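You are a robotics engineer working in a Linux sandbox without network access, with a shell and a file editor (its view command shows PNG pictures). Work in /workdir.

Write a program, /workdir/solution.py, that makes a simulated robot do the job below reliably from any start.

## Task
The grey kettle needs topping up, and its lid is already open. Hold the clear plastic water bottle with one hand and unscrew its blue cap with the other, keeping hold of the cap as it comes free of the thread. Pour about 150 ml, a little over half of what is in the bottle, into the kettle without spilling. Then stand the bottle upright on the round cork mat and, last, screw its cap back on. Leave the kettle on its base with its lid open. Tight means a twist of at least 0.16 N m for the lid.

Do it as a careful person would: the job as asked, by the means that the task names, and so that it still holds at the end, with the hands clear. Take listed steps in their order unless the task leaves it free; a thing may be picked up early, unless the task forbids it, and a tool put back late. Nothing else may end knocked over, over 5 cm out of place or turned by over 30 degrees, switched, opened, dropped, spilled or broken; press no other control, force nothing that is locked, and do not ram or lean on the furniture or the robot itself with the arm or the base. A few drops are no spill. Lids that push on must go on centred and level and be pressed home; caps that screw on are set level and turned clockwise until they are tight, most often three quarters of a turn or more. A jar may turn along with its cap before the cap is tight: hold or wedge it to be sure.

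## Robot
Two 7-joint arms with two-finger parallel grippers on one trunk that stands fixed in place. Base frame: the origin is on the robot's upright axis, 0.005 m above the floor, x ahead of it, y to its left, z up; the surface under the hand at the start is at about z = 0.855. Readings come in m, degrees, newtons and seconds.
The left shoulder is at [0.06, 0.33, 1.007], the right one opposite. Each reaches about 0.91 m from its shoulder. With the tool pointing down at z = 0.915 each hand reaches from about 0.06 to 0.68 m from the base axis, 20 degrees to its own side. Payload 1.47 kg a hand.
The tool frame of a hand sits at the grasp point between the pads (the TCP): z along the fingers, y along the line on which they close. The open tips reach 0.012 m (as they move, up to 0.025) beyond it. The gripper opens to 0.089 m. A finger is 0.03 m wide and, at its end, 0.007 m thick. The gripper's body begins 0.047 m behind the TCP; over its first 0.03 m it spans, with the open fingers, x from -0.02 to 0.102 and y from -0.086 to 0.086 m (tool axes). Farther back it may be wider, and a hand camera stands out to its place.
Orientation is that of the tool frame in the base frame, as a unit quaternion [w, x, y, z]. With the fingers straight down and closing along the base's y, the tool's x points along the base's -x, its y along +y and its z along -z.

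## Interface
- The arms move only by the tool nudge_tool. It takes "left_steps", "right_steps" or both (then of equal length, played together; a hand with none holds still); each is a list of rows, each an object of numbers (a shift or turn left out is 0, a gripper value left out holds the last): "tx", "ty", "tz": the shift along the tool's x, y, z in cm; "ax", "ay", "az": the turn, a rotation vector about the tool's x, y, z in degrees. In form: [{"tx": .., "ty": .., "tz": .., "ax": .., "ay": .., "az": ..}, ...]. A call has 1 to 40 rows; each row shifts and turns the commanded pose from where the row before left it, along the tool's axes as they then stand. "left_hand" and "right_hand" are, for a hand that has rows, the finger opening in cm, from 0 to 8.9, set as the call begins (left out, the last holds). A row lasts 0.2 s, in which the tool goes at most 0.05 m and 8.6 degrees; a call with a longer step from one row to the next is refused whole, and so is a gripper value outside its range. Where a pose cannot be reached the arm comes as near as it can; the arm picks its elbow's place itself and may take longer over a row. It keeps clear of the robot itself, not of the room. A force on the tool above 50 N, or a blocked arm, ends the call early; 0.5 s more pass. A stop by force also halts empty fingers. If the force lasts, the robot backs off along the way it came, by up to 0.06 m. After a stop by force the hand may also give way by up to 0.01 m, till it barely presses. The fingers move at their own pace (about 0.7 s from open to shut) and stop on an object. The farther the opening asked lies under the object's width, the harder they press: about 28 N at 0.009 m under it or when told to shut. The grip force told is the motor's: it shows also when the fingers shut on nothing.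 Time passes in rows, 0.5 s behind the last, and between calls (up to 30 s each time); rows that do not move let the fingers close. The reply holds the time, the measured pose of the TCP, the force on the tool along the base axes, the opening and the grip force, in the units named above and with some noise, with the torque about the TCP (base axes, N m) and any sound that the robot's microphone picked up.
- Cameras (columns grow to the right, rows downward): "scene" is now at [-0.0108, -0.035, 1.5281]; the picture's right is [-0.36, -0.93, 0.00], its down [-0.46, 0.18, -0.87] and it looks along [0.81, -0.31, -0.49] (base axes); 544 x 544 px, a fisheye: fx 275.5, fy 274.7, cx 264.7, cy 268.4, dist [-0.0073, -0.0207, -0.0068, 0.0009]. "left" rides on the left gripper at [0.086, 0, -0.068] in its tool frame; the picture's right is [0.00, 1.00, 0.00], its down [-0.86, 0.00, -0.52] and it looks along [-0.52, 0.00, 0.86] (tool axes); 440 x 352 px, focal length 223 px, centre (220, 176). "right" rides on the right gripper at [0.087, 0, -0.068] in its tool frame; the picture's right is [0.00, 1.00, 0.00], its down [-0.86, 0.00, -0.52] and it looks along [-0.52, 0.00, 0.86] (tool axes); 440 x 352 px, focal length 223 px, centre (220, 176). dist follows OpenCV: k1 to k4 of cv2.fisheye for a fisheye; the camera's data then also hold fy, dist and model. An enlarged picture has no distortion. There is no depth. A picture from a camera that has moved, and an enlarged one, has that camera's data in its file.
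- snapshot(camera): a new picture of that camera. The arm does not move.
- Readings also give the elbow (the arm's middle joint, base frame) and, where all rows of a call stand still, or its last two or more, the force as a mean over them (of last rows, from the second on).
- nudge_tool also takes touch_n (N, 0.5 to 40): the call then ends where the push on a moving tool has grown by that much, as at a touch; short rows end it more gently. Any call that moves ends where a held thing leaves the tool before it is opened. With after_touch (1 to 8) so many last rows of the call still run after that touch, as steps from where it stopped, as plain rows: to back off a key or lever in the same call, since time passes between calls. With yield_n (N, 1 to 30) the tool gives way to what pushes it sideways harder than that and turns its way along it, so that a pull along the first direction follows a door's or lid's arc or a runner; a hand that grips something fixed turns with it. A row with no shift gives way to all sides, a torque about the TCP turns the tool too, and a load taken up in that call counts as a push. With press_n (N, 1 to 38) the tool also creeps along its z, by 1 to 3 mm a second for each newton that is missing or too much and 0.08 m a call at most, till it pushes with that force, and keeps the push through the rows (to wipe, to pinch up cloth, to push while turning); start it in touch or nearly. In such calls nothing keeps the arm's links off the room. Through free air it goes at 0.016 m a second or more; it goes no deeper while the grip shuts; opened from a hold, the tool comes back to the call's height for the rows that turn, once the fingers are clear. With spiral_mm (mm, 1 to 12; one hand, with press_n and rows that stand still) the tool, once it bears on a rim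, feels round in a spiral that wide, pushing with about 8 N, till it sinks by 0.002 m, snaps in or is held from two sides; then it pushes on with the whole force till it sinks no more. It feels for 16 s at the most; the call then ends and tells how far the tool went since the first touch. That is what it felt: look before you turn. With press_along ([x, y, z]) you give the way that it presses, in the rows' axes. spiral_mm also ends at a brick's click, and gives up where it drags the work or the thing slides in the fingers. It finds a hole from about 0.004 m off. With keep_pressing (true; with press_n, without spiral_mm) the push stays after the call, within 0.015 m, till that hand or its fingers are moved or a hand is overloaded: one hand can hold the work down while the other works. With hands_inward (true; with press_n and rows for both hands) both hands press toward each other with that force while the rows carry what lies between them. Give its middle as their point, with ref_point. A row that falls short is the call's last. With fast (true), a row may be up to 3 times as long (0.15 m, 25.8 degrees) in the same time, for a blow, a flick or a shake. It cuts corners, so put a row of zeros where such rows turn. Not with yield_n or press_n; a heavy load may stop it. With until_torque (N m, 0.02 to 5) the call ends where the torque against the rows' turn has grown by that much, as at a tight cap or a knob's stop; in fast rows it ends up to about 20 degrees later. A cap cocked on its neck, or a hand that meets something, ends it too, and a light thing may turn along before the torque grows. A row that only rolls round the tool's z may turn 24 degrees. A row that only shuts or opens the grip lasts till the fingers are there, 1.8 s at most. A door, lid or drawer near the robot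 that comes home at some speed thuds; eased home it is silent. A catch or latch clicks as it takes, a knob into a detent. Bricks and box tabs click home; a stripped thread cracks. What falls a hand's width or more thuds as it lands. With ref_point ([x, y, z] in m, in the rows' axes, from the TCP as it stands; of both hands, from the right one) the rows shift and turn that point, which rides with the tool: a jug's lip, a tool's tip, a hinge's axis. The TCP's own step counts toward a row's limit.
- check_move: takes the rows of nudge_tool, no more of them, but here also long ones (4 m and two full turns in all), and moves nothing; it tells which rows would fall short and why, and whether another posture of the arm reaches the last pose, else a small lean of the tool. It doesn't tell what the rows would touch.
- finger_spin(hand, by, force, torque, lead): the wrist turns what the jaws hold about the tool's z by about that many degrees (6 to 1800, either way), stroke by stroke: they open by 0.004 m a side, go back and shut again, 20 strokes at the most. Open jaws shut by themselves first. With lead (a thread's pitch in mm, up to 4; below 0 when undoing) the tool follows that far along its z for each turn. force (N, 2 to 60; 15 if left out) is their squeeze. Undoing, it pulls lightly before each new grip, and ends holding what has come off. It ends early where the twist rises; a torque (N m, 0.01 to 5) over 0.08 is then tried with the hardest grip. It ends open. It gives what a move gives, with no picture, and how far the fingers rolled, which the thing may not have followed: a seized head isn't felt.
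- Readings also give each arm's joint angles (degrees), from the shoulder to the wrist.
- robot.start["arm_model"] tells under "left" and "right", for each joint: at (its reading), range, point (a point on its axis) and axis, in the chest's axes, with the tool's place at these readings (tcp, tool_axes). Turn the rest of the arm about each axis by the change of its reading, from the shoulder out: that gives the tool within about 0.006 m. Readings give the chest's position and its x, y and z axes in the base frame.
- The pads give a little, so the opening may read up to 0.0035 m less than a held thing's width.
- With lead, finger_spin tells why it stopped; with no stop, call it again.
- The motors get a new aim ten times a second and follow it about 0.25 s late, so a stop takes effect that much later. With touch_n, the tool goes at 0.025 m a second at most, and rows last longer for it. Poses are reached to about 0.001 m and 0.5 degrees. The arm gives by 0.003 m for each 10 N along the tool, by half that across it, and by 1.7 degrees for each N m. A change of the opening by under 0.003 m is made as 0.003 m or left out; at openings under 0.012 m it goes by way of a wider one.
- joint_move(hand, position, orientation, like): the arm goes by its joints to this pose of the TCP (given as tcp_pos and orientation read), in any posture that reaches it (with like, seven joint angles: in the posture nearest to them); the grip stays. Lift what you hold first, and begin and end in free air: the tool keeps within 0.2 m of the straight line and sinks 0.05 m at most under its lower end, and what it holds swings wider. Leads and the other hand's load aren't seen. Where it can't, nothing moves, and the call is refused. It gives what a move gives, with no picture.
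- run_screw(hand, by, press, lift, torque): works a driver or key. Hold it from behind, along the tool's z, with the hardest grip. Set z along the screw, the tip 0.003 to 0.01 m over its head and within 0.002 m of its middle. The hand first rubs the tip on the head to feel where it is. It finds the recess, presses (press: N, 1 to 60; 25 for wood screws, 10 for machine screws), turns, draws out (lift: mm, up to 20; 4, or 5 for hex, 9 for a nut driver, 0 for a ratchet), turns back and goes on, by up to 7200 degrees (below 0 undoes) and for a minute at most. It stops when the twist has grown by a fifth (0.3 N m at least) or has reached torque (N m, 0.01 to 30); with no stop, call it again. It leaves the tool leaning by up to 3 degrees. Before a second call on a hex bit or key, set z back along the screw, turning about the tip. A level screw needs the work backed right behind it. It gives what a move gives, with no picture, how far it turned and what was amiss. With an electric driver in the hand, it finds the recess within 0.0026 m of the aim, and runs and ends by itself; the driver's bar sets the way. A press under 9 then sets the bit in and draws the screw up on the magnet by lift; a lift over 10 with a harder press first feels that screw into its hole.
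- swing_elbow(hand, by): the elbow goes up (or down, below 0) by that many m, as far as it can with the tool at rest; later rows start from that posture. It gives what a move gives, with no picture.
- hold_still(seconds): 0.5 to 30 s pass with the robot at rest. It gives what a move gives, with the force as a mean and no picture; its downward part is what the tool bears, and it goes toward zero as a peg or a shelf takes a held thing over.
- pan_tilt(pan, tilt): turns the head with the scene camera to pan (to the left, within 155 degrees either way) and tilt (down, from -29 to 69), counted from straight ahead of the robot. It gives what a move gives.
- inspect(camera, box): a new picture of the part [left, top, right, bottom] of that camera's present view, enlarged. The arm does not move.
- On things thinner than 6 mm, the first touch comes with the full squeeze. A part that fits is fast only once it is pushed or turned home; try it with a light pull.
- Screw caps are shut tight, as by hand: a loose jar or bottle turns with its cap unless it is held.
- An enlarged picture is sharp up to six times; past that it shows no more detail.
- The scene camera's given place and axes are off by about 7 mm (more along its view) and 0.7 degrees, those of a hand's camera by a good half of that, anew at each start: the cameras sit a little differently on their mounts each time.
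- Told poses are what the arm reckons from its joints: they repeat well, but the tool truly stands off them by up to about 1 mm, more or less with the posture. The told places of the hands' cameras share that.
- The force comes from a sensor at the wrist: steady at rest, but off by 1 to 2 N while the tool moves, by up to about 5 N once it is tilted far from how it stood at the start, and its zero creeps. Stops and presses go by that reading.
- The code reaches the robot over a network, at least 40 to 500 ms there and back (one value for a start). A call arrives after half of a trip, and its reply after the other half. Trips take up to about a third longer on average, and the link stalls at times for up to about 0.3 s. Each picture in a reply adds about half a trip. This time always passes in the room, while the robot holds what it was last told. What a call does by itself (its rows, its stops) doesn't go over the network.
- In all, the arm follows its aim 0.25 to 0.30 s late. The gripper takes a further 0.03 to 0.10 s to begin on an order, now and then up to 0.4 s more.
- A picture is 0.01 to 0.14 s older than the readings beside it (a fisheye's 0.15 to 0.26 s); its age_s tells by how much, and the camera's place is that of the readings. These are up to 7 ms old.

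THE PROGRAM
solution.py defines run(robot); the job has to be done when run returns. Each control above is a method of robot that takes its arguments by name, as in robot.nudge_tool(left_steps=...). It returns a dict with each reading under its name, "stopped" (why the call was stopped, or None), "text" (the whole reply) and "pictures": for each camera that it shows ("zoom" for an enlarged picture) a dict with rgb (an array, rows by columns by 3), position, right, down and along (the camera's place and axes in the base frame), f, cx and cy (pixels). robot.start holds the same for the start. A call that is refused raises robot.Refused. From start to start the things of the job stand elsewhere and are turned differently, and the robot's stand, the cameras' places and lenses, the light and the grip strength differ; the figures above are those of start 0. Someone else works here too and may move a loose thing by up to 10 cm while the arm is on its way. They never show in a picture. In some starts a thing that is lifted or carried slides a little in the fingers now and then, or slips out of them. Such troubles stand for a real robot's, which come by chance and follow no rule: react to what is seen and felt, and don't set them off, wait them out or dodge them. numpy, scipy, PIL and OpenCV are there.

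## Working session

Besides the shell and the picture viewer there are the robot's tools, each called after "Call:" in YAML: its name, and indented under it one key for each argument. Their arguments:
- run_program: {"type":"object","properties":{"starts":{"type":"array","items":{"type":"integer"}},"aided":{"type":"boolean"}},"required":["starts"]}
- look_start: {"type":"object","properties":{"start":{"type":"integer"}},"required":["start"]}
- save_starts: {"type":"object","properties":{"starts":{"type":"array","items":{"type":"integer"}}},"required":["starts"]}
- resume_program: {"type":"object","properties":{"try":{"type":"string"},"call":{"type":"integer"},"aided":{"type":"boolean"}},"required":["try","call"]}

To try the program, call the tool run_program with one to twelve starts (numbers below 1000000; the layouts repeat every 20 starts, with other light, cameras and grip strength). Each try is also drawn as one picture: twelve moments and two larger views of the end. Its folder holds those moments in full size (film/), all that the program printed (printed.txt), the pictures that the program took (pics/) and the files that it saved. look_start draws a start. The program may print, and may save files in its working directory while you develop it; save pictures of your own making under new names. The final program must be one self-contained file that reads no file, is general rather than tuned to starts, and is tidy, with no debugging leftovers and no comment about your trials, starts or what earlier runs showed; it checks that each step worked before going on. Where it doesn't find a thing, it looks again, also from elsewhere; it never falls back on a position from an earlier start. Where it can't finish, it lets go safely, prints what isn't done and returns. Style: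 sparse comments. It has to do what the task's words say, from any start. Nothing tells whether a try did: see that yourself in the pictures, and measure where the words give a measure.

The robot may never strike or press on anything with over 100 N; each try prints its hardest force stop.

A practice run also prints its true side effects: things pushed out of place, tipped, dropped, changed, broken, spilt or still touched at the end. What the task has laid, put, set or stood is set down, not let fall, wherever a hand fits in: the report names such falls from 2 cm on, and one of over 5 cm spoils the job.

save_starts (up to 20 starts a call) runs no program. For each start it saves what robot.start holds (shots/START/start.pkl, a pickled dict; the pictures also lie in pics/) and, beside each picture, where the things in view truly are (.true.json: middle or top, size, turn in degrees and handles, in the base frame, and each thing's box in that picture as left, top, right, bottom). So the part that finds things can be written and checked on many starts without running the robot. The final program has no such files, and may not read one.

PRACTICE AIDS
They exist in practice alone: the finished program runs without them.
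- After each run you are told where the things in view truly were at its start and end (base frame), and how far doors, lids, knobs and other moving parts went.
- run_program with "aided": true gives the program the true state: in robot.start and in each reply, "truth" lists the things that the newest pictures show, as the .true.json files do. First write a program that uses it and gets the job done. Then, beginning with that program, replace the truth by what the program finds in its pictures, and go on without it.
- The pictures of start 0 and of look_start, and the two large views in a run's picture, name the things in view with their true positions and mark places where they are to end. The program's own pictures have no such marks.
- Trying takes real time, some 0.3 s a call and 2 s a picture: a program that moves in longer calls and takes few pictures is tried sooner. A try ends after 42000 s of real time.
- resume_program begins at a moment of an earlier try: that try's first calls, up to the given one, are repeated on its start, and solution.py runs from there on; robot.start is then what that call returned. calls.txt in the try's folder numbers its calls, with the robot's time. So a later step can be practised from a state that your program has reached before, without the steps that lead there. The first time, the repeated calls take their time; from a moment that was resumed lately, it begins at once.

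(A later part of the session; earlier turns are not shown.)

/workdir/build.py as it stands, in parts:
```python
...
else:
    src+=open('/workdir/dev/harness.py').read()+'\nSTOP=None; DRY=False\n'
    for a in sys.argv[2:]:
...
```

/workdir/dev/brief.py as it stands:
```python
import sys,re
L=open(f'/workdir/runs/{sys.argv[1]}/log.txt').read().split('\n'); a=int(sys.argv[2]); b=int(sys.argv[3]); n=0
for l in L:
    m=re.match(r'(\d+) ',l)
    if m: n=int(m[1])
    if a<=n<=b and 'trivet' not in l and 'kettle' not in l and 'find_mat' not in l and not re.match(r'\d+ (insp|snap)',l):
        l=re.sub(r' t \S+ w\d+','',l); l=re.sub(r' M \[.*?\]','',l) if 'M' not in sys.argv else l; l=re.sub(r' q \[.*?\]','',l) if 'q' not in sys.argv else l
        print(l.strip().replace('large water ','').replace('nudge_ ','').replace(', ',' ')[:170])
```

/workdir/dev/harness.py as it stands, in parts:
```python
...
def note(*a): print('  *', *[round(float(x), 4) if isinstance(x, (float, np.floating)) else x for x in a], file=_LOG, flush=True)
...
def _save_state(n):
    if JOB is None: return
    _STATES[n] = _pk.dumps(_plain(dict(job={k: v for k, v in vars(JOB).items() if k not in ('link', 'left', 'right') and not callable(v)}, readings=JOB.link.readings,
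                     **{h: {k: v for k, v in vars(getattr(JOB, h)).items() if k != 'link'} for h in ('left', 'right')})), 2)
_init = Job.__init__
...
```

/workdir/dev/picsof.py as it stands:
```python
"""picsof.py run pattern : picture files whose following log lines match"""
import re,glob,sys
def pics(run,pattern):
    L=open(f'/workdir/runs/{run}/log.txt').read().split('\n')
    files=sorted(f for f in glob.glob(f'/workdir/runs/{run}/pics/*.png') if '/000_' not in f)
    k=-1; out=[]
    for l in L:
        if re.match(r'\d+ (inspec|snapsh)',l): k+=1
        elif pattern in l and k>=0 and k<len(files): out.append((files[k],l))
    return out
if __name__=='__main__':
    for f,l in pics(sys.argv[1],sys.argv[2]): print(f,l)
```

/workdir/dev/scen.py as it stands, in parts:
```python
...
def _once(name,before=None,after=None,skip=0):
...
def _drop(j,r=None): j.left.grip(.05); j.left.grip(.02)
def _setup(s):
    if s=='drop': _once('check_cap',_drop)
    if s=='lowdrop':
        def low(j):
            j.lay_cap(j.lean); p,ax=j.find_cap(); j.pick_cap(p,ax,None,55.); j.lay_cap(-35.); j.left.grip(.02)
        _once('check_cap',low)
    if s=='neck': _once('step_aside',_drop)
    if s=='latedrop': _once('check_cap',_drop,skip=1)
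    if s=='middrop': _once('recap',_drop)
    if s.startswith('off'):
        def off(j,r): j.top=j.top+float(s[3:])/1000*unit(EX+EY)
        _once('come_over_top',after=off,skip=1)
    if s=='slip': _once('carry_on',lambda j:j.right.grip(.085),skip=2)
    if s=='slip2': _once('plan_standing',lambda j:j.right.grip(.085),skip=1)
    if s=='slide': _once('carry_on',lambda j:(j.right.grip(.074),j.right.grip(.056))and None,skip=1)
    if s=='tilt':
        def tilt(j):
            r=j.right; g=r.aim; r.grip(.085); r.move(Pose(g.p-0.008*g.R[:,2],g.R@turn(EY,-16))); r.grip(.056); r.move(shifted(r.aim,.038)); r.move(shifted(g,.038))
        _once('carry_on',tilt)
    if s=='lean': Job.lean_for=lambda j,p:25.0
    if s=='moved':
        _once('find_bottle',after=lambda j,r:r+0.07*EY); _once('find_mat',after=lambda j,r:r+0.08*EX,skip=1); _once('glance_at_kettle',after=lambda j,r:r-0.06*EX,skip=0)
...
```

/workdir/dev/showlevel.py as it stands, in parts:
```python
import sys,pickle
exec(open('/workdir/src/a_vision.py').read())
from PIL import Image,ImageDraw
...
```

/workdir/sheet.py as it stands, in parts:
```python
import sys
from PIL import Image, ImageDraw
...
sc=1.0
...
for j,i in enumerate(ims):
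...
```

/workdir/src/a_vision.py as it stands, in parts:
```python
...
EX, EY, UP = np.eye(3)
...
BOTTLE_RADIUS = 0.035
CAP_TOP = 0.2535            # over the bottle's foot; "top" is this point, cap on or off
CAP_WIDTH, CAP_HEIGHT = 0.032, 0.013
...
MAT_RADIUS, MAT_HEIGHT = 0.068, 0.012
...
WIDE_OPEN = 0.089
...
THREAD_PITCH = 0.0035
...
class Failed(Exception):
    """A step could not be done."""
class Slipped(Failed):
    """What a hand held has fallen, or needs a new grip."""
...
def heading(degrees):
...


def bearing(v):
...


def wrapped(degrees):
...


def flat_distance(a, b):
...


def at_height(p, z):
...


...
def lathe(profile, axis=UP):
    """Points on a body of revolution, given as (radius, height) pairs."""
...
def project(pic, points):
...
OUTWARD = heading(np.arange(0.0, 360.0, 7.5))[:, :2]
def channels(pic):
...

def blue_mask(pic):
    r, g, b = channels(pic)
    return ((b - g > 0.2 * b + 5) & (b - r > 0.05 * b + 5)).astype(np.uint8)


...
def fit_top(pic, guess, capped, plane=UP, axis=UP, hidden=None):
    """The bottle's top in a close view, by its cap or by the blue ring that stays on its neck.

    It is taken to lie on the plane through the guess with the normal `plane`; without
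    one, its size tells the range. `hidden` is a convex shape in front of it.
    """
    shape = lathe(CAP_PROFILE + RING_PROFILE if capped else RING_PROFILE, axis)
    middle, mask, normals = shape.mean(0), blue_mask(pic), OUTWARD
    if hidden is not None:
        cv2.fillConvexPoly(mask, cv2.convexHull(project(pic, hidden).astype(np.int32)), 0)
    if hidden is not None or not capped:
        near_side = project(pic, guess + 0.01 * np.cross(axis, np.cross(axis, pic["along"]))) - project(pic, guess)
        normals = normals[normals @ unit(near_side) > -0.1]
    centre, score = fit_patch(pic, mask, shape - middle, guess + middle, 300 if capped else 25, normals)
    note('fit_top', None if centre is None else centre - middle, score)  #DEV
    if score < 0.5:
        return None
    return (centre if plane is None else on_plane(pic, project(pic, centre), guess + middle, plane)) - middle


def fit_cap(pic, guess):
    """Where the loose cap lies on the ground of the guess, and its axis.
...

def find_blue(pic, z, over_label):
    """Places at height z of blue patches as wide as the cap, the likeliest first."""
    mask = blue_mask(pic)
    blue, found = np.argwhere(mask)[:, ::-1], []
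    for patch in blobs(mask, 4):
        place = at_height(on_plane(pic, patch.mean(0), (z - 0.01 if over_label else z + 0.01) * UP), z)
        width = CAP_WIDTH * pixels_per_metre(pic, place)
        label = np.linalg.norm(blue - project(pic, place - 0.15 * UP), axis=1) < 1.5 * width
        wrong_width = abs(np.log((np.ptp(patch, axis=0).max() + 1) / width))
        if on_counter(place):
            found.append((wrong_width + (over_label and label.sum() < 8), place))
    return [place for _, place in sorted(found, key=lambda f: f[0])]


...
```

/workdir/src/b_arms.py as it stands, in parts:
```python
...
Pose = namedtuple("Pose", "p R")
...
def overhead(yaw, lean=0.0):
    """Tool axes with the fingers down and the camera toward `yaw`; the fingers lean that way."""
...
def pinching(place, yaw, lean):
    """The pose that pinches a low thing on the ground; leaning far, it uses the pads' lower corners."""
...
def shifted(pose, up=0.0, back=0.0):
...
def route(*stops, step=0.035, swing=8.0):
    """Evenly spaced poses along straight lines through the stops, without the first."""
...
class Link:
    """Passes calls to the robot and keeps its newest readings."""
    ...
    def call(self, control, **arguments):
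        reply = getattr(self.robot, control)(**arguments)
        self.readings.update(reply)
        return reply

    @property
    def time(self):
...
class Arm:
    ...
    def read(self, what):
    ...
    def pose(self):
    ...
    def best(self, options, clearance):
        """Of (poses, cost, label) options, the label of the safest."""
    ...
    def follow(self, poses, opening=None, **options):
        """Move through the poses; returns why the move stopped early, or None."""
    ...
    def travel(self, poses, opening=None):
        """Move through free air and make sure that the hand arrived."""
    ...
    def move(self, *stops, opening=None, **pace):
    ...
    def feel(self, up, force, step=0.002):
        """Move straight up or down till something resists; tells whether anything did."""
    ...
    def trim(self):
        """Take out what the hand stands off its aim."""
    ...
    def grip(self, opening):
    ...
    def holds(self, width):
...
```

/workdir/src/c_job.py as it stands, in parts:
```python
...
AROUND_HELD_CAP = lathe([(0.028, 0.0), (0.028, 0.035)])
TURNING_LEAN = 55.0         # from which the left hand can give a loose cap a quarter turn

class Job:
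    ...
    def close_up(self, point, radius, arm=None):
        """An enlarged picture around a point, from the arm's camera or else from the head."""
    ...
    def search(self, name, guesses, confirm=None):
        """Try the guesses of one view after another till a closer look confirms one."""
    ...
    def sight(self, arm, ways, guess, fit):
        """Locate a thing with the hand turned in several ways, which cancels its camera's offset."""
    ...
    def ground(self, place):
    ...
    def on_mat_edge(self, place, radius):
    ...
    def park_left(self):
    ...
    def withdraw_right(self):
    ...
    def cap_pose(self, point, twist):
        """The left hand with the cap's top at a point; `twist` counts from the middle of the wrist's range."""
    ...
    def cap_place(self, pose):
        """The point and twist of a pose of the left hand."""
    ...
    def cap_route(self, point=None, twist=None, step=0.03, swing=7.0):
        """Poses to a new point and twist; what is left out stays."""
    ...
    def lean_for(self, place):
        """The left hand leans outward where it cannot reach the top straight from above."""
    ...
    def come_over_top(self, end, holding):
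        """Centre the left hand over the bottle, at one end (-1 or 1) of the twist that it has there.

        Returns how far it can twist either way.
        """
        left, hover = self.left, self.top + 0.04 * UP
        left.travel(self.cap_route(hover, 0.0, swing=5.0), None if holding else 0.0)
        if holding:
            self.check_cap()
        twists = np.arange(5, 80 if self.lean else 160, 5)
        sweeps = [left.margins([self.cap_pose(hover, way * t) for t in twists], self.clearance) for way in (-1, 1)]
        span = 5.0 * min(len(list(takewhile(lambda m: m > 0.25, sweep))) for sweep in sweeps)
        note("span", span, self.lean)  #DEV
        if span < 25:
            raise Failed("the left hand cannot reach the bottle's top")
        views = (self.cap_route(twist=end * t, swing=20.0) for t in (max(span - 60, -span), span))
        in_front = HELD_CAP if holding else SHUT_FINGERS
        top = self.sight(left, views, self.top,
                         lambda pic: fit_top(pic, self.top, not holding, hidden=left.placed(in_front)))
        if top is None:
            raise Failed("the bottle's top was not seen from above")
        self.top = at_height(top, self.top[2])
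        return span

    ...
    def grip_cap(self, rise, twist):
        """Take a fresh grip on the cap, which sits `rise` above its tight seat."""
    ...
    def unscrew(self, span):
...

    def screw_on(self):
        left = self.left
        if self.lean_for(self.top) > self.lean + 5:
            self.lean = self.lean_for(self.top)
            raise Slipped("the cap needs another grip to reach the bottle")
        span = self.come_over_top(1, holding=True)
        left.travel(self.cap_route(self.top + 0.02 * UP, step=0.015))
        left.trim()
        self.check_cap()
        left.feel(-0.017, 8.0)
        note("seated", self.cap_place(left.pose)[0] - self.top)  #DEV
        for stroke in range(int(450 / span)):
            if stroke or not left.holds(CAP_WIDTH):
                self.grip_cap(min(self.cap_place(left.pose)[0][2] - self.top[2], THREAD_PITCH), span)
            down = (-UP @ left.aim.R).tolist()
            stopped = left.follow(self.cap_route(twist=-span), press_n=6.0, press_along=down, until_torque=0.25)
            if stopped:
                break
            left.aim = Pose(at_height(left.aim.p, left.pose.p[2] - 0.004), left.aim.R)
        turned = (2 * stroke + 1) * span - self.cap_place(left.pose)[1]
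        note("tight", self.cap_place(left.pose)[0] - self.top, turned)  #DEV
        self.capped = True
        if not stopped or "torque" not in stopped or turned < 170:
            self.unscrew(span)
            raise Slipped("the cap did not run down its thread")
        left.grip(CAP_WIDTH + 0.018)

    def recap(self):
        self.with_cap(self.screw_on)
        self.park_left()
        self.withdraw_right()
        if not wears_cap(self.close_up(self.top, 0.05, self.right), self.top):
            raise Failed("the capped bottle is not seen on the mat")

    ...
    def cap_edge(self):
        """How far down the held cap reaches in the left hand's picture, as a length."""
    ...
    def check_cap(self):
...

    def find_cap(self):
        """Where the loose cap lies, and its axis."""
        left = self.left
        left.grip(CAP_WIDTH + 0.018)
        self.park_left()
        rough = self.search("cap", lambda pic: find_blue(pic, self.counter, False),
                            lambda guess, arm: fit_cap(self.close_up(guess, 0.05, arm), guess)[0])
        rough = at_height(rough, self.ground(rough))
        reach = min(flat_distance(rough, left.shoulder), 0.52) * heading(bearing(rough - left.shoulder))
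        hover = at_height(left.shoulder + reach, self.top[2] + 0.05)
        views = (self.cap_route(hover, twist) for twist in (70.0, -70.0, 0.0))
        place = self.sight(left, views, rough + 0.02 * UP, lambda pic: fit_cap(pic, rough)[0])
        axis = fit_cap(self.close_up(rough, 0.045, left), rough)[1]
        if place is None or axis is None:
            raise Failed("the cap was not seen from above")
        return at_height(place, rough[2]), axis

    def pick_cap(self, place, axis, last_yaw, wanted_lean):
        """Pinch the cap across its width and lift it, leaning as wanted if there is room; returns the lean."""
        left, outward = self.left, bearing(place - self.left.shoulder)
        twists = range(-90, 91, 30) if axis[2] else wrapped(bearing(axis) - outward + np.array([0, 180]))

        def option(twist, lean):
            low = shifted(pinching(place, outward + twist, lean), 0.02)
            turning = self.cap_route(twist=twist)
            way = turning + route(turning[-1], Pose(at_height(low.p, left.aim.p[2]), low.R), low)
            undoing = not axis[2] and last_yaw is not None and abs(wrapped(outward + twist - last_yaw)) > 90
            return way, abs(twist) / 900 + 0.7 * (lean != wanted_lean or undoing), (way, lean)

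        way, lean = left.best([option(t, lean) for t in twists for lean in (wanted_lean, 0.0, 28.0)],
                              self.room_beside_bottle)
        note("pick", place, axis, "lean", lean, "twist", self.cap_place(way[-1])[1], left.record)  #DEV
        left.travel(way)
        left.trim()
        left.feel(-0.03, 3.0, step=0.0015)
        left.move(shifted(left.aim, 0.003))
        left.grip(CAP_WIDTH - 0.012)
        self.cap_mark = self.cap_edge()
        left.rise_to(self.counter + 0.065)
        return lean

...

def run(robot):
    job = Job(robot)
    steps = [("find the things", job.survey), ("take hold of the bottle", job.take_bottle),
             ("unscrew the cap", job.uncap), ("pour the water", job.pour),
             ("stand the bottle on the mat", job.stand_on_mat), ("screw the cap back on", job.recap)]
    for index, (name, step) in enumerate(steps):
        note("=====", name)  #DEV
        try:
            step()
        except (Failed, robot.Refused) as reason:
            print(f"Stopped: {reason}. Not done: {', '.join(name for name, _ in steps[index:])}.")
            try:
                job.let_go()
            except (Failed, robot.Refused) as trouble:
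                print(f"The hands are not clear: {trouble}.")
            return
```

```bash
cd /workdir && python3 dev/brief.py 022_start77 36 70 q | grep -v "fit_cap\|T bottle" | cut -c1-150 | tail -42
```

```text
T lid [0.588 0.386 0.874] 118.0 180
39 left=6 [0.3586 0.4298 1.3014] F [-0.1 -0.5 -0.2] o 0.0195 q [4 -14 -16 72 -5 121 5]
* wears_cap 0.0016
41 right_hand=8.9 right=1 [0.3824 -0.0621 0.9663] F [0.81 0.26 -0.22] o 0.0888 q [-8 -5 15 158 105 84 -154]
42 right=11 [0.3736 -0.1119 1.2004] F [0.7 0.6 0.5] o 0.0888 q [-12 -40 6 149 94 90 -109]
43 right=4 [0.374 -0.1116 1.2901] F [0.5 0.6 -0.2] o 0.0888 q [-11 -40 4 137 93 89 -97]
44 right=13 [0.3289 -0.441 1.2896] F [-0.2 0.0 -0.7] o 0.0888 q [-14 -19 -5 80 -2 119 -140]
45 left_hand=5.0 left=1 [0.359 0.4302 1.3015] F [-0.04 -0.01 -0.08] o 0.0496 q [4 -14 -16 72 -4 121 5]
46 left=1 [0.359 0.4302 1.3015] F [-0.05 0.01 -0.08] o 0.0496 q [4 -14 -16 72 -4 121 5]
* rim 0.1718
49 left=11 [0.5746 0.3966 1.1815] F [-0.1 -0.1 0.4] o 0.0496 q [3 15 -14 63 4 103 68]
* rim 0.7381
51 left=21 [0.5744 0.3963 1.1813] F [0.0 -0.3 0.2] o 0.0496 q [-8 15 0 62 0 103 -70]
* rim 0.5701
53 left=11 [0.5744 0.3964 1.1812] F [0.1 0.0 0.2] o 0.0496 q [-2 15 -6 62 2 103 -1]
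* rim 0.699
* sight left [0.5876 0.3859 0.8671] bias [-0.0048 -0.0025  0.    ] res 0.0
* rim 0.6868
* pick [0.5876 0.3859 0.8671] [-0. -0. -1.] lean 55.0 twist 0.0 1.0
56 left=16 [0.5752 0.3849 0.9119] F [1.3 -1.6 -0.3] o 0.0496 q [-10 7 4 154 0 -36 0]
57 left=1 [0.5751 0.3854 0.9147] F [1.1 -1.8 -0.3] o 0.0496 q [-10 7 4 154 0 -36 0]
58 touch_n=3.0 left=21 [0.5753 0.3853 0.8936] F [1.5 -1.9 0.3] o 0.0496 q [-10 12 4 154 1 -40 -1] !! ["stopped in row 18 (left hand): the force on the
59 left=1 [0.5756 0.3852 0.8965] F [1.5 -1.6 -0.4] o 0.0496 q [-10 11 4 154 0 -40 -1]
60 left_hand=2.0 left=1 [0.5756 0.3852 0.8967] F [1.42 -1.68 -0.29] o 0.0315 q [-10 11 4 154 0 -40 -1]
T lid [0.588 0.387 0.874] 118.0 180
* cap edge 0.0523
62 left=2 [0.5755 0.3852 0.9324] F [1.3 -1.5 -0.3] o 0.0315 q [-10 3 4 154 0 -32 0]
T lid [0.588 0.386 0.91] 118.0 180
* lay [0.42   0.13   0.9271] yaw 20.9346 lean -35.0 -0.2947
63 left=25 [0.4192 0.1294 0.9269] F [-0.9 0.9 0.5] o 0.0315 q [-11 56 57 73 166 -90 -118]
T lid [0.398 0.122 0.914] 111.0 90
64 touch_n=2.5 left=31 [0.4191 0.1297 0.897] F [-0.5 0.6 1.0] o 0.0315 q [-11 58 57 75 164 -87 -118] !! ["stopped in row 23 (left hand): the force on 
T lid [0.398 0.122 0.884] 111.0 90
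65 left=1 [0.4188 0.1298 0.898] F [-0.5 0.8 0.6] o 0.0315 q [-11 58 57 75 164 -87 -118]
T lid [0.398 0.122 0.885] 111.0 90
66 left_hand=5.0 left=1 [0.4188 0.1298 0.898] F [-0.44 0.88 0.56] o 0.0496 q [-11 58 57 75 164 -87 -118]
T lid [0.402 0.117 0.884] 111.0 90
67 left=8 [0.4185 0.1297 0.9779] F [0.0 0.0 -0.1] o 0.0496 q [-14 28 61 94 155 -74 -107]
68 left_hand=5.0 left=1 [0.4187 0.1296 0.9778] F [0.15 0.11 -0.23] o 0.0496 q [-14 28 61 94 155 -74 -107]
69 left=8 [0.4184 0.1303 1.117] F [0.4 0.1 -0.6] o 0.0496 q [4 23 41 67 165 -95 -118] !! ['left hand out of reach approached as far as the arm can: ro
70 left=12 [0.4036 0.1984 1.1462] F [0.0 0.0 -0.1] o 0.0496 q [3 12 23 74 176 -95 -137] !! ['left hand out of reach approached as far as the arm can: 
```

```bash
cd /workdir && n=$(grep -A12 "EMULATE come" runs/022_start90/log.txt | grep -o "^[0-9]* nudge" | head -1 | cut -d' ' -f1); python3 dev/brief.py 022_start90 $n $((n+16)) M | cut -c1-170 | head -48
```

```text
77 left=2 [0.4233 0.1911 1.1605] F [0.1 0.0 0.0] M [0.01 0.02 0.01] o 0.0316
T lid [0.423 0.192 1.145] 21.0 0
78 left=1 [0.4233 0.1912 1.1622] F [0.5 -0.1 0.0] M [0.03 0.08 0.0] o 0.0316
T lid [0.423 0.192 1.147] 21.0 0
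* cap edge 0.0427
80 touch_n=8.0 left=9 [0.4235 0.1909 1.1516] F [0.2 -0.3 0.4] M [0.03 0.02 0.0] o 0.0316 !! ["stopped in row 9 (left hand): the force on the tool changed by as much as wa
T lid [0.423 0.192 1.136] 21.0 0
* seated [ 0.0005 -0.0007  0.0097]
81 press_n=6.0 until_torque=0.25 left=40 [0.4235 0.1908 1.1494] F [1.0 -1.8 5.6] M [-0.04 0.12 0.03] o 0.0316
T bottle [0.42 0.19 1.002] 66.0 0
T lid [0.423 0.191 1.134] 106.0 1
82 press_n=6.0 until_torque=0.25 left=5 [0.4234 0.191 1.1495] F [0.6 -2.2 6.2] M [-0.04 0.12 0.04] o 0.0316
T lid [0.423 0.191 1.134] 71.0 1
83 left_hand=5.0 left=1 [0.4233 0.1912 1.1493] F [0.32 -0.15 0.22] M [0.05 0.02 0.01] o 0.0496 !! ['heard: thud']
T bottle [0.42 0.189 1.002] 66.0 0
T lid [0.367 0.315 0.879] -107.0 147
84 left=18 [0.4231 0.1919 1.1462] F [0.4 -0.1 0.0] M [0.02 0.06 0.01] o 0.0496 !! ['heard: thud thud']
85 left=1 [0.4231 0.1915 1.145] F [0.2 -0.1 0.0] M [0.02 0.03 0.01] o 0.0496
86 left_hand=2.0 left=1 [0.4227 0.1907 1.1456] F [-1.19 -1.33 0.54] M [-0.06 0.14 0.06] o 0.0252
T bottle [0.421 0.19 1.002] 66.0 1
87 left=2 [0.4227 0.1908 1.1804] F [0.4 -0.2 0.3] M [0.03 0.06 0.01] o 0.02 !! ['stopped in row 2 (left hand): the held thing left the tool; the commanded pose is now the
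T bottle [0.42 0.189 1.002] 66.0 0
88 left=23 [0.3599 0.4295 1.3019] F [0.3 -0.2 0.5] M [0.04 0.03 0.0] o 0.02
* wears_cap 0.0016
90 right_hand=8.9 right=1 [0.419 0.1884 0.976] F [-3.08 -0.3 -2.25] M [0.32 0.04 -0.43] o 0.0888
T bottle [0.419 0.188 1.002] 66.0 0
91 right=10 [0.4218 0.1375 1.1973] F [-2.5 -0.2 -2.6] M [0.38 0.02 -0.38] o 0.0888
92 right=4 [0.4221 0.1378 1.2894] F [-2.7 -0.3 -2.5] M [0.38 0.03 -0.41] o 0.0888
93 right=17 [0.3309 -0.4423 1.2878] F [0.0 -0.2 0.0] M [0.0 -0.01 0.0] o 0.0888
```

```bash
cd /workdir && grep -h "\* seated\|\* tight" runs/0{19,21,22}_*/log.txt | awk '{printf "%s ", $0; if($2=="tight")print ""}' | sed 's/  */ /g' | cut -c1-120; echo; python3 - <<'E'
import sys,subprocess,glob
sys.path.insert(0,'dev')
from picsof import pics
fs=[]
for r,p,k in (('022_start76','fit_cap',2),('022_start90','fit_cap',2),('022_start81','fit_top',2)):
    for f,l in pics(r,p)[-k:]: fs.append(f); print(r,l)
subprocess.run(['python3','sheet.py','/tmp/k.png','3','s=0.8']+fs)
E
grep "T lid" runs/022_start90/log.txt | tail -1
```

```text
 * seated [ 0.0006 -0.0001 0.0078] * tight [ 0.0005 -0.0017 -0.0018] 273.9304 
 * seated [-0.0003 -0.0001 0.0104] * tight [0.0005 0.0002 0.0007] 298.322 
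 * seated [ 0.0001 -0.0004 0.0028] * tight [-0.0007 -0.0001 -0.0002] 262.9286 
 * seated [ 0.0004 -0.0013 0.0093] * tight [-0.0001 -0.001 -0.0002] 279.4323 
 * seated [0.0009 0.0002 0.0039] * tight [ 0.0002 -0.0007 -0.0007] 269.65 
 * seated [0.0003 0. 0.0032] * tight [ 0.0005 -0.0001 0.0003] 263.338 
 * seated [ 0.0007 -0.0003 0.0034] * tight [-0.0002 0.0004 -0.0034] 270.1903 
 * seated [ 0. -0.0006 0.0038] * tight [-0.0008 -0.0005 0.001 ] 263.418 
 * seated [ 0.0006 -0.0003 0.0022] * tight [-0.0002 -0.0008 -0.0006] 263.8666 
 * seated [-0.0003 0.0004 0.0077] * tight [-0.0009 0.0001 -0.0013] 289.3652 
 * seated [0.0004 0.0003 0.0096] * tight [-0.0003 -0.0009 0.0005] 290.2262 
 * seated [-0.0006 -0.0007 0.0031] * tight [ 0.0003 -0.0002 0.0003] 263.5633 
 * seated [-0.0004 -0.0004 0.003 ] * tight [-0.0005 -0.0001 0.0001] 264.3299 
 * seated [-0.0001 -0.0005 0.0032] * tight [-0.0004 -0.0013 0.0002] 263.2761 
 * seated [ 0.0003 -0.0008 0.0078] * tight [ 0.0006 -0.0002 0.0015] 265.0771 
 * seated [-0.0005 -0.0002 0.0037] * tight [-0.0001 -0.0006 -0.0006] 266.9386 
 * seated [ 0.0003 -0.0003 0.0093] * tight [ 0.0014 0.0009 -0.0003] 291.2592 
 * seated [ 0.0005 -0.0007 0.0097] * seated [ 0.0006 -0.0002 0.0095] 

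022_start76   * fit_cap None 0.0 [0. 0. 1.]
022_start76   * fit_cap None 0.0 [0. 0. 1.]
022_start90   * fit_cap None 0.0 [0. 0. 1.]
022_start90   * fit_cap None 0.0 [0. 0. 1.]
022_start81   * fit_top [0.627  0.2619 1.1486] 0.6664
022_start81   * fit_top None 0.0
      T lid [0.367, 0.315, 0.879] -107.0 147
```

View /tmp/k.png

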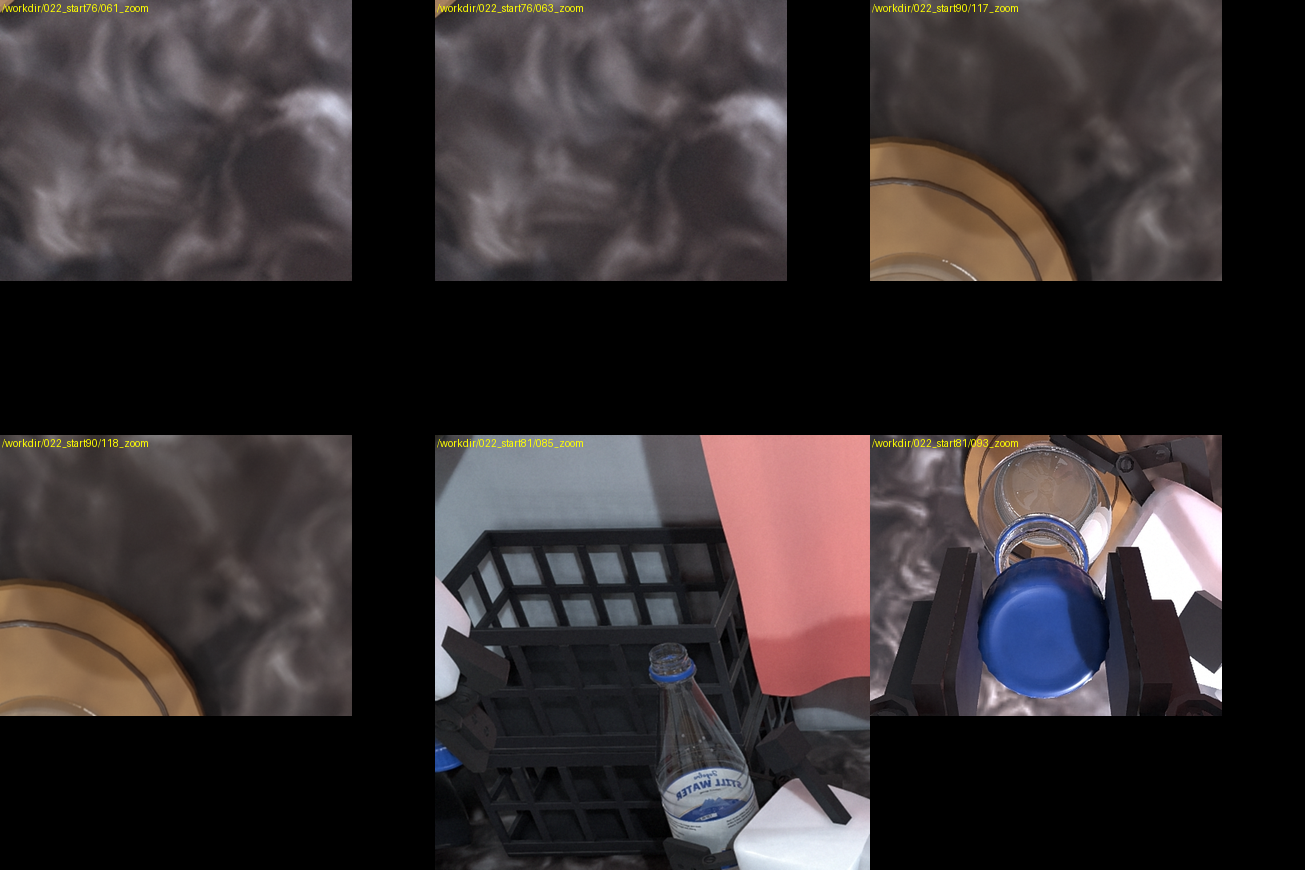

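```bash
cd /workdir && python3 - <<'E'
def sub(s,a,b):
    assert s.count(a)==1,(s.count(a),a); return s.replace(a,b)
a=open('src/a_vision.py').read()
a=sub(a,'''def blue_mask(pic):
    r, g, b = channels(pic)
    return ((b - g > 0.2 * b + 5) & (b - r > 0.05 * b + 5)).astype(np.uint8)
''','''def blue_mask(pic, ignored=None):
    """The blue pixels, except those on an ignored convex shape."""
    r, g, b = channels(pic)
    mask = ((b - g > 0.2 * b + 5) & (b - r > 0.05 * b + 5)).astype(np.uint8)
    if ignored is not None:
        cv2.fillConvexPoly(mask, cv2.convexHull(project(pic, ignored).astype(np.int32)), 0)
    return mask
''')
a=sub(a,'''    middle, mask, normals = shape.mean(0), blue_mask(pic), OUTWARD
    if hidden is not None:
        cv2.fillConvexPoly(mask, cv2.convexHull(project(pic, hidden).astype(np.int32)), 0)
''','''    middle, mask, normals = shape.mean(0), blue_mask(pic, hidden), OUTWARD
''')
a=sub(a,'''def find_blue(pic, z, over_label):''','''def find_blue(pic, z, over_label, ignored=None):''')
a=sub(a,'''    mask = blue_mask(pic)
    blue, found''','''    mask = blue_mask(pic, ignored)
    blue, found''')
open('src/a_vision.py','w').write(a)

c=open('src/c_job.py').read()
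c=sub(c,"TURNING_LEAN = 55.0 ","AROUND_BOTTLE = lathe([(0.026, 0.0), (0.045, -0.11), (0.045, -0.19)])\nSEATED_RISE = 0.0055        # a cap higher than this over its tight seat rests on the lip\nTURNING_LEAN = 55.0 ")
c=sub(c,'''        views = (self.cap_route(twist=end * t, swing=20.0) for t in (max(span - 60, -span), span))
''','''        views = (self.cap_route(self.top - 0.04 * self.cap_pose(self.top, t).R[:, 2], t, swing=20.0)
                 for t in (end * max(span - 60, -span), end * span))
''')
i=c.index('    def screw_on(self):'); j=c.index('    def recap(self):')
c=c[:i]+'''    def cap_rise(self):
        return self.cap_place(self.left.pose)[0][2] - self.top[2]

    def press_cap(self, poses, **options):
        """Follow the poses while pushing the cap down; it must end round the neck, not on its lip."""
        left = self.left
        stopped = left.follow(poses, press_n=6.0, press_along=(-UP @ left.aim.R).tolist(), **options)
        left.aim = Pose(left.pose.p - 0.002 * UP, left.aim.R)
        note("pressed", self.cap_place(left.pose)[0] - self.top)  #DEV
        if self.cap_rise() > SEATED_RISE:
            raise Slipped("the cap does not sit on the neck")
        return stopped

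    def seat_cap(self):
        left = self.left
        left.travel(self.cap_route(self.top + 0.02 * UP, step=0.015))
        left.trim()
        self.check_cap()
        left.feel(-0.017, 6.0)
        note("seated", self.cap_place(left.pose)[0] - self.top)  #DEV
        if self.cap_rise() > SEATED_RISE:
            self.press_cap([left.aim], spiral_mm=6.0)
            self.top = at_height(self.cap_place(left.pose)[0], self.top[2])

    def screw_on(self):
        left = self.left
        if self.lean_for(self.top) > self.lean + 5:
            self.lean = self.lean_for(self.top)
            raise Slipped("the cap needs another grip to reach the bottle")
        span = self.come_over_top(1, holding=True)
        self.seat_cap()
        for stroke in range(int(450 / span)):
            if stroke or not left.holds(CAP_WIDTH):
                self.grip_cap(min(self.cap_rise(), THREAD_PITCH), span)
            stopped = self.press_cap(self.cap_route(twist=-span), until_torque=0.25)
            if stopped:
                break
        turned = (2 * stroke + 1) * span - self.cap_place(left.pose)[1]
        note("tight", self.cap_place(left.pose)[0] - self.top, turned, left.read("moment"))  #DEV
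        self.capped = True
        if not stopped or "torque" not in stopped or turned < 170:
            self.unscrew(span)
            raise Slipped("the cap did not run down its thread")
        left.grip(CAP_WIDTH + 0.018)

'''+c[j:]
i=c.index('    def find_cap(self):'); j=c.index('def run(robot):')
c=c[:i]+'''    def find_cap(self):
        """Where the loose cap lies, and its axis."""
        self.left.grip(CAP_WIDTH + 0.018)
        self.park_left()
        return self.search("cap", lambda pic: find_blue(pic, self.counter, False, self.top + AROUND_BOTTLE),
                           self.look_over_cap)

    def look_over_cap(self, guess, arm):
        left, rough = self.left, fit_cap(self.close_up(guess, 0.05, arm), guess)[0]
        if rough is None:
            return None
        rough = at_height(rough, self.ground(rough))
        reach = np.clip(flat_distance(rough, left.shoulder), 0.3, 0.52) * heading(bearing(rough - left.shoulder))
        hover = at_height(left.shoulder + reach, self.top[2] + 0.05)
        views = (self.cap_route(hover, twist) for twist in (70.0, -70.0, 0.0))
        place = self.sight(left, views, rough + 0.02 * UP, lambda pic: fit_cap(pic, rough)[0])
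        axis = None if place is None else fit_cap(self.close_up(rough, 0.045, left), rough)[1]
        if axis is None:
            self.park_left()
            return None
        return at_height(place, rough[2]), axis

    def way_down(self, place, twist):
        """Poses that take the left hand across to a place on the counter and down to just over it."""
        here, now = self.cap_place(self.left.aim)
        low = at_height(place, self.counter + 0.07)
        across = np.linspace(here, at_height(place, (here[2] + low[2]) / 2), 4)
        stops = [self.cap_pose(p, t) for p, t in zip(across, np.linspace(now, twist, 4))]
        return route(self.left.aim, *stops[1:], self.cap_pose(low, twist), step=0.03)

    def pick_cap(self, place, axis, last_yaw, wanted_lean):
        """Pinch the cap across its width and lift it, leaning as wanted if there is room; returns the lean."""
        left, outward = self.left, bearing(place - self.left.shoulder)
        twists = range(-105, 106, 30) if axis[2] else wrapped(bearing(axis) - outward + np.array([0, 180]))

        def option(twist, lean):
            way, low = self.way_down(place, twist), shifted(pinching(place, outward + twist, lean), 0.02)
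            undoing = not axis[2] and last_yaw is not None and abs(wrapped(outward + twist - last_yaw)) > 90
            finger_on_mat = self.on_mat_edge(place, 0.04) * abs(low.R[:, 1] @ heading(bearing(place - self.mat)))
            cost = abs(twist) / 900 + 0.7 * (lean != wanted_lean or undoing) + 0.5 * finger_on_mat
            return way + route(way[-1], low), cost, (way, low, lean)

        way, low, lean = left.best([option(t, lean) for t in twists for lean in (wanted_lean, 0.0, 28.0)],
                                   self.room_beside_bottle)
        note("pick", place, axis, "lean", lean, "twist", self.cap_place(way[-1])[1], left.record)  #DEV
        left.travel(way + route(way[-1], low))
        left.trim()
        left.feel(-0.03, 3.0, step=0.0015)
        left.move(shifted(left.aim, 0.003))
        left.grip(CAP_WIDTH - 0.012)
        self.cap_mark = self.cap_edge()
        left.move(low, way[-1], step=0.02)
        return lean

    def lay_cap(self, lean):
        """Put the cap down with that lean of the hand, where there is room to turn it; returns the hand's yaw."""
        left = self.left

        def option(spot, twist):
            way, yaw = self.way_down(spot, twist), bearing(spot - left.shoulder) + twist
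            leaning = [Pose(way[-1].p, overhead(yaw, angle)) for angle in (lean, TURNING_LEAN)]
            return way + route(way[-1], *leaning), 0.3 * flat_distance(spot, left.aim.p), (way, leaning[0], yaw)

        spots = [np.array([x, y, self.counter]) for x in (0.42, 0.5) for y in np.arange(0.03, 0.44, 0.1)]
        way, leaning, yaw = left.best([option(spot, twist) for spot in spots for twist in (-90, -50, 50, 90)
                                       if flat_distance(spot, self.mat) > MAT_RADIUS + 0.08], self.room_beside_bottle)
        note("lay", way[-1].p, "yaw", yaw, "lean", lean, left.record)  #DEV
        left.travel(way + route(way[-1], leaning))
        if not left.feel(-0.07, 2.5, step=0.0015):
            raise Failed("the counter was not felt under the cap")
        left.move(shifted(left.aim, 0.001))
        left.grip(CAP_WIDTH + 0.018)
        left.move(leaning, way[-1], step=0.02)
        return yaw

    # Giving up

    def free_left(self):
        if self.capped:
            self.left.grip(WIDE_OPEN)
        self.park_left()

    def free_right(self):
        if self.right.holds(2 * BOTTLE_RADIUS):
            self.right.feel(-0.08, 2.5)
        if self.right.aim.p[2] < self.counter + CAP_TOP:
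            self.withdraw_right()

    def put_cap_away(self):
        if self.left.holds(CAP_WIDTH):
            self.lay_cap(self.lean)

    def let_go(self):
        """Put down what is held and take the hands away."""
        for step in (self.free_left, self.free_right, self.put_cap_away):
            try:
                step()
            except Failed as trouble:
                print(f"While letting go: {trouble}.")


'''+c[j:]
i=c.index('        except (Failed, robot.Refused) as reason:')
c=c[:i]+'''        except Failed as reason:
            print(f"Stopped: {reason}. Not done: {', '.join(name for name, _ in steps[index:])}.")
            if job.top is not None:
                job.let_go()
            return
'''
open('src/c_job.py','w').write(c)
b=open('src/b_arms.py').read()
b=sub(b,'''        reply = getattr(self.robot, control)(**arguments)
''','''        try:
            reply = getattr(self.robot, control)(**arguments)
        except self.robot.Refused as refusal:
            raise Failed(f"the robot refused: {refusal}") from refusal
''')
open('src/b_arms.py','w').write(b)
s=open('dev/scen.py').read()
s=s.replace("lambda j:j.right.grip(.085),skip=2)","_slip,skip=2)").replace("_once('plan_standing',lambda j:j.right.grip(.085),skip=1)","_once('plan_standing',_slip,skip=0)")
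s=s.replace("def _setup(s):","""def _slip(j):
    f=j.right.follow
    def g(p,*a,**k):
        del j.right.follow; f(p[:len(p)//2+1]); f([j.right.aim],.085); return 'the held thing left the tool'
    j.right.follow=g
def _setup(s):""")
open('dev/scen.py','w').write(s)
h=open('dev/harness.py').read().replace("if k != 'link'}","if k != 'link' and not callable(v)}"); open('dev/harness.py','w').write(h)
E
python3 dev/p2.py | awk '{print $1,$(NF-5),$(NF-4),$(NF-3),$(NF-2),$(NF-1)}' | tr '\n' '|'; echo; cat dev/p3.py
```

```text
Taking does not sit on the|
exec(open('/workdir/dev/p2.py').read().split("if __name__")[0])
_best=Arm.best
def best(self,options,clearance):
    poses,label=_best(self,options,clearance)
    ms=list(self.margins(poses,clearance)); k=int(np.argmin(ms)); q=self.read('joint angles')
    for p in poses[:k+1]: q=self.solve(p,q)[0]
    pose=poses[k]; points=self.chain(q)[0]
    centres = np.vstack([np.linspace(points[3], points[5], 6), np.linspace(points[6], pose.p, 4)[:2],points[6] - 0.097 * pose.R[:, 2], pose.p + HAND_BALLS @ pose.R.T])
    c=clearance(centres)-np.r_[np.full(9, 0.05), np.full(len(HAND_BALLS), 0.025)]
    print('    at %d/%d'%(k,len(ms)),'m %.2f'%ms[k],q.round(),'clear %.3f ball %d'%(c.min(),c.argmin()),'elbow',points[3])
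    return poses,label
Arm.best=best
for n in map(int,sys.argv[1:]): trial(n)Traceback (most recent call last):
  File "/workdir/dev/p2.py", line 44, in <module>
    if n!=9: trial(n)
             ~~~~~^^^
  File "/workdir/dev/p2.py", line 34, in trial
    for s in (j.take_bottle,j.uncap,j.pour,j.stand_on_mat,j.recap): s()
                                                                    ~^^
  File "<string>", line 1082, in recap
  File "<string>", line 1109, in with_cap
  File "<string>", line 1128, in fetch_cap
  File "<string>", line 1140, in find_cap
  File "<string>", line 638, in search
  File "<string>", line 631, in views
  File "<string>", line 609, in look
  File "<string>", line 386, in call
AttributeError: 'Fake' object has no attribute 'pan_tilt'
```

```bash
cd /workdir && ls && wc -l src/*.py dev/*.py && cat build.py
```

```text
build.py
dev
kin.py
pics
runs
sheet.py
shots
solution.py
src
start0
summ.py
t1.py
t2.py
  333 src/a_vision.py
  204 src/b_arms.py
  713 src/c_job.py
    8 dev/brief.py
   26 dev/dosesim.py
   22 dev/drop1.py
   27 dev/e1.py
   23 dev/e2.py
   14 dev/e3.py
   26 dev/e4.py
   16 dev/e5.py
   14 dev/fitcap.py
   40 dev/flow.py
   53 dev/flow2.py
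   67 dev/harness.py
   22 dev/level.py
   93 dev/lib0.py
   10 dev/maskview.py
   36 dev/mock.py
    9 dev/p1.py
   44 dev/p2.py
   13 dev/p3.py
   12 dev/picsof.py
   48 dev/scen.py
   15 dev/showlevel.py
    8 dev/stream.py
   12 dev/tk.py
   13 dev/tv.py
   21 dev/weigh.py
 1942 total
"""python3 build.py final | dev [KEY=VALUE ...] [extra.py ...]"""
import sys,glob
src=''.join(open(f).read() for f in sorted(glob.glob('/workdir/src/*.py')))
if sys.argv[1]=='final':
    src=''.join(l for l in src.splitlines(True) if '#DEV' not in l)
else:
    src+=open('/workdir/dev/harness.py').read()+'\nSTOP=None; DRY=False\n'
    for a in sys.argv[2:]:
        if a.startswith('RESUME='):   # RESUME=018_start53:40 ; needs resumed(job)
            import pickle,zlib,base64
            d,n=a[7:].split(':'); st=pickle.load(open(f'/workdir/runs/{d}/states.pkl','rb'))[int(n)]
            a='STATE=(%s,%r)'%(n,base64.b64encode(zlib.compress(st)))
        src+=(open(a).read() if a.endswith('.py') else a)+'\n'
open('/workdir/solution.py','w').write(src); compile(src,'solution.py','exec')
```

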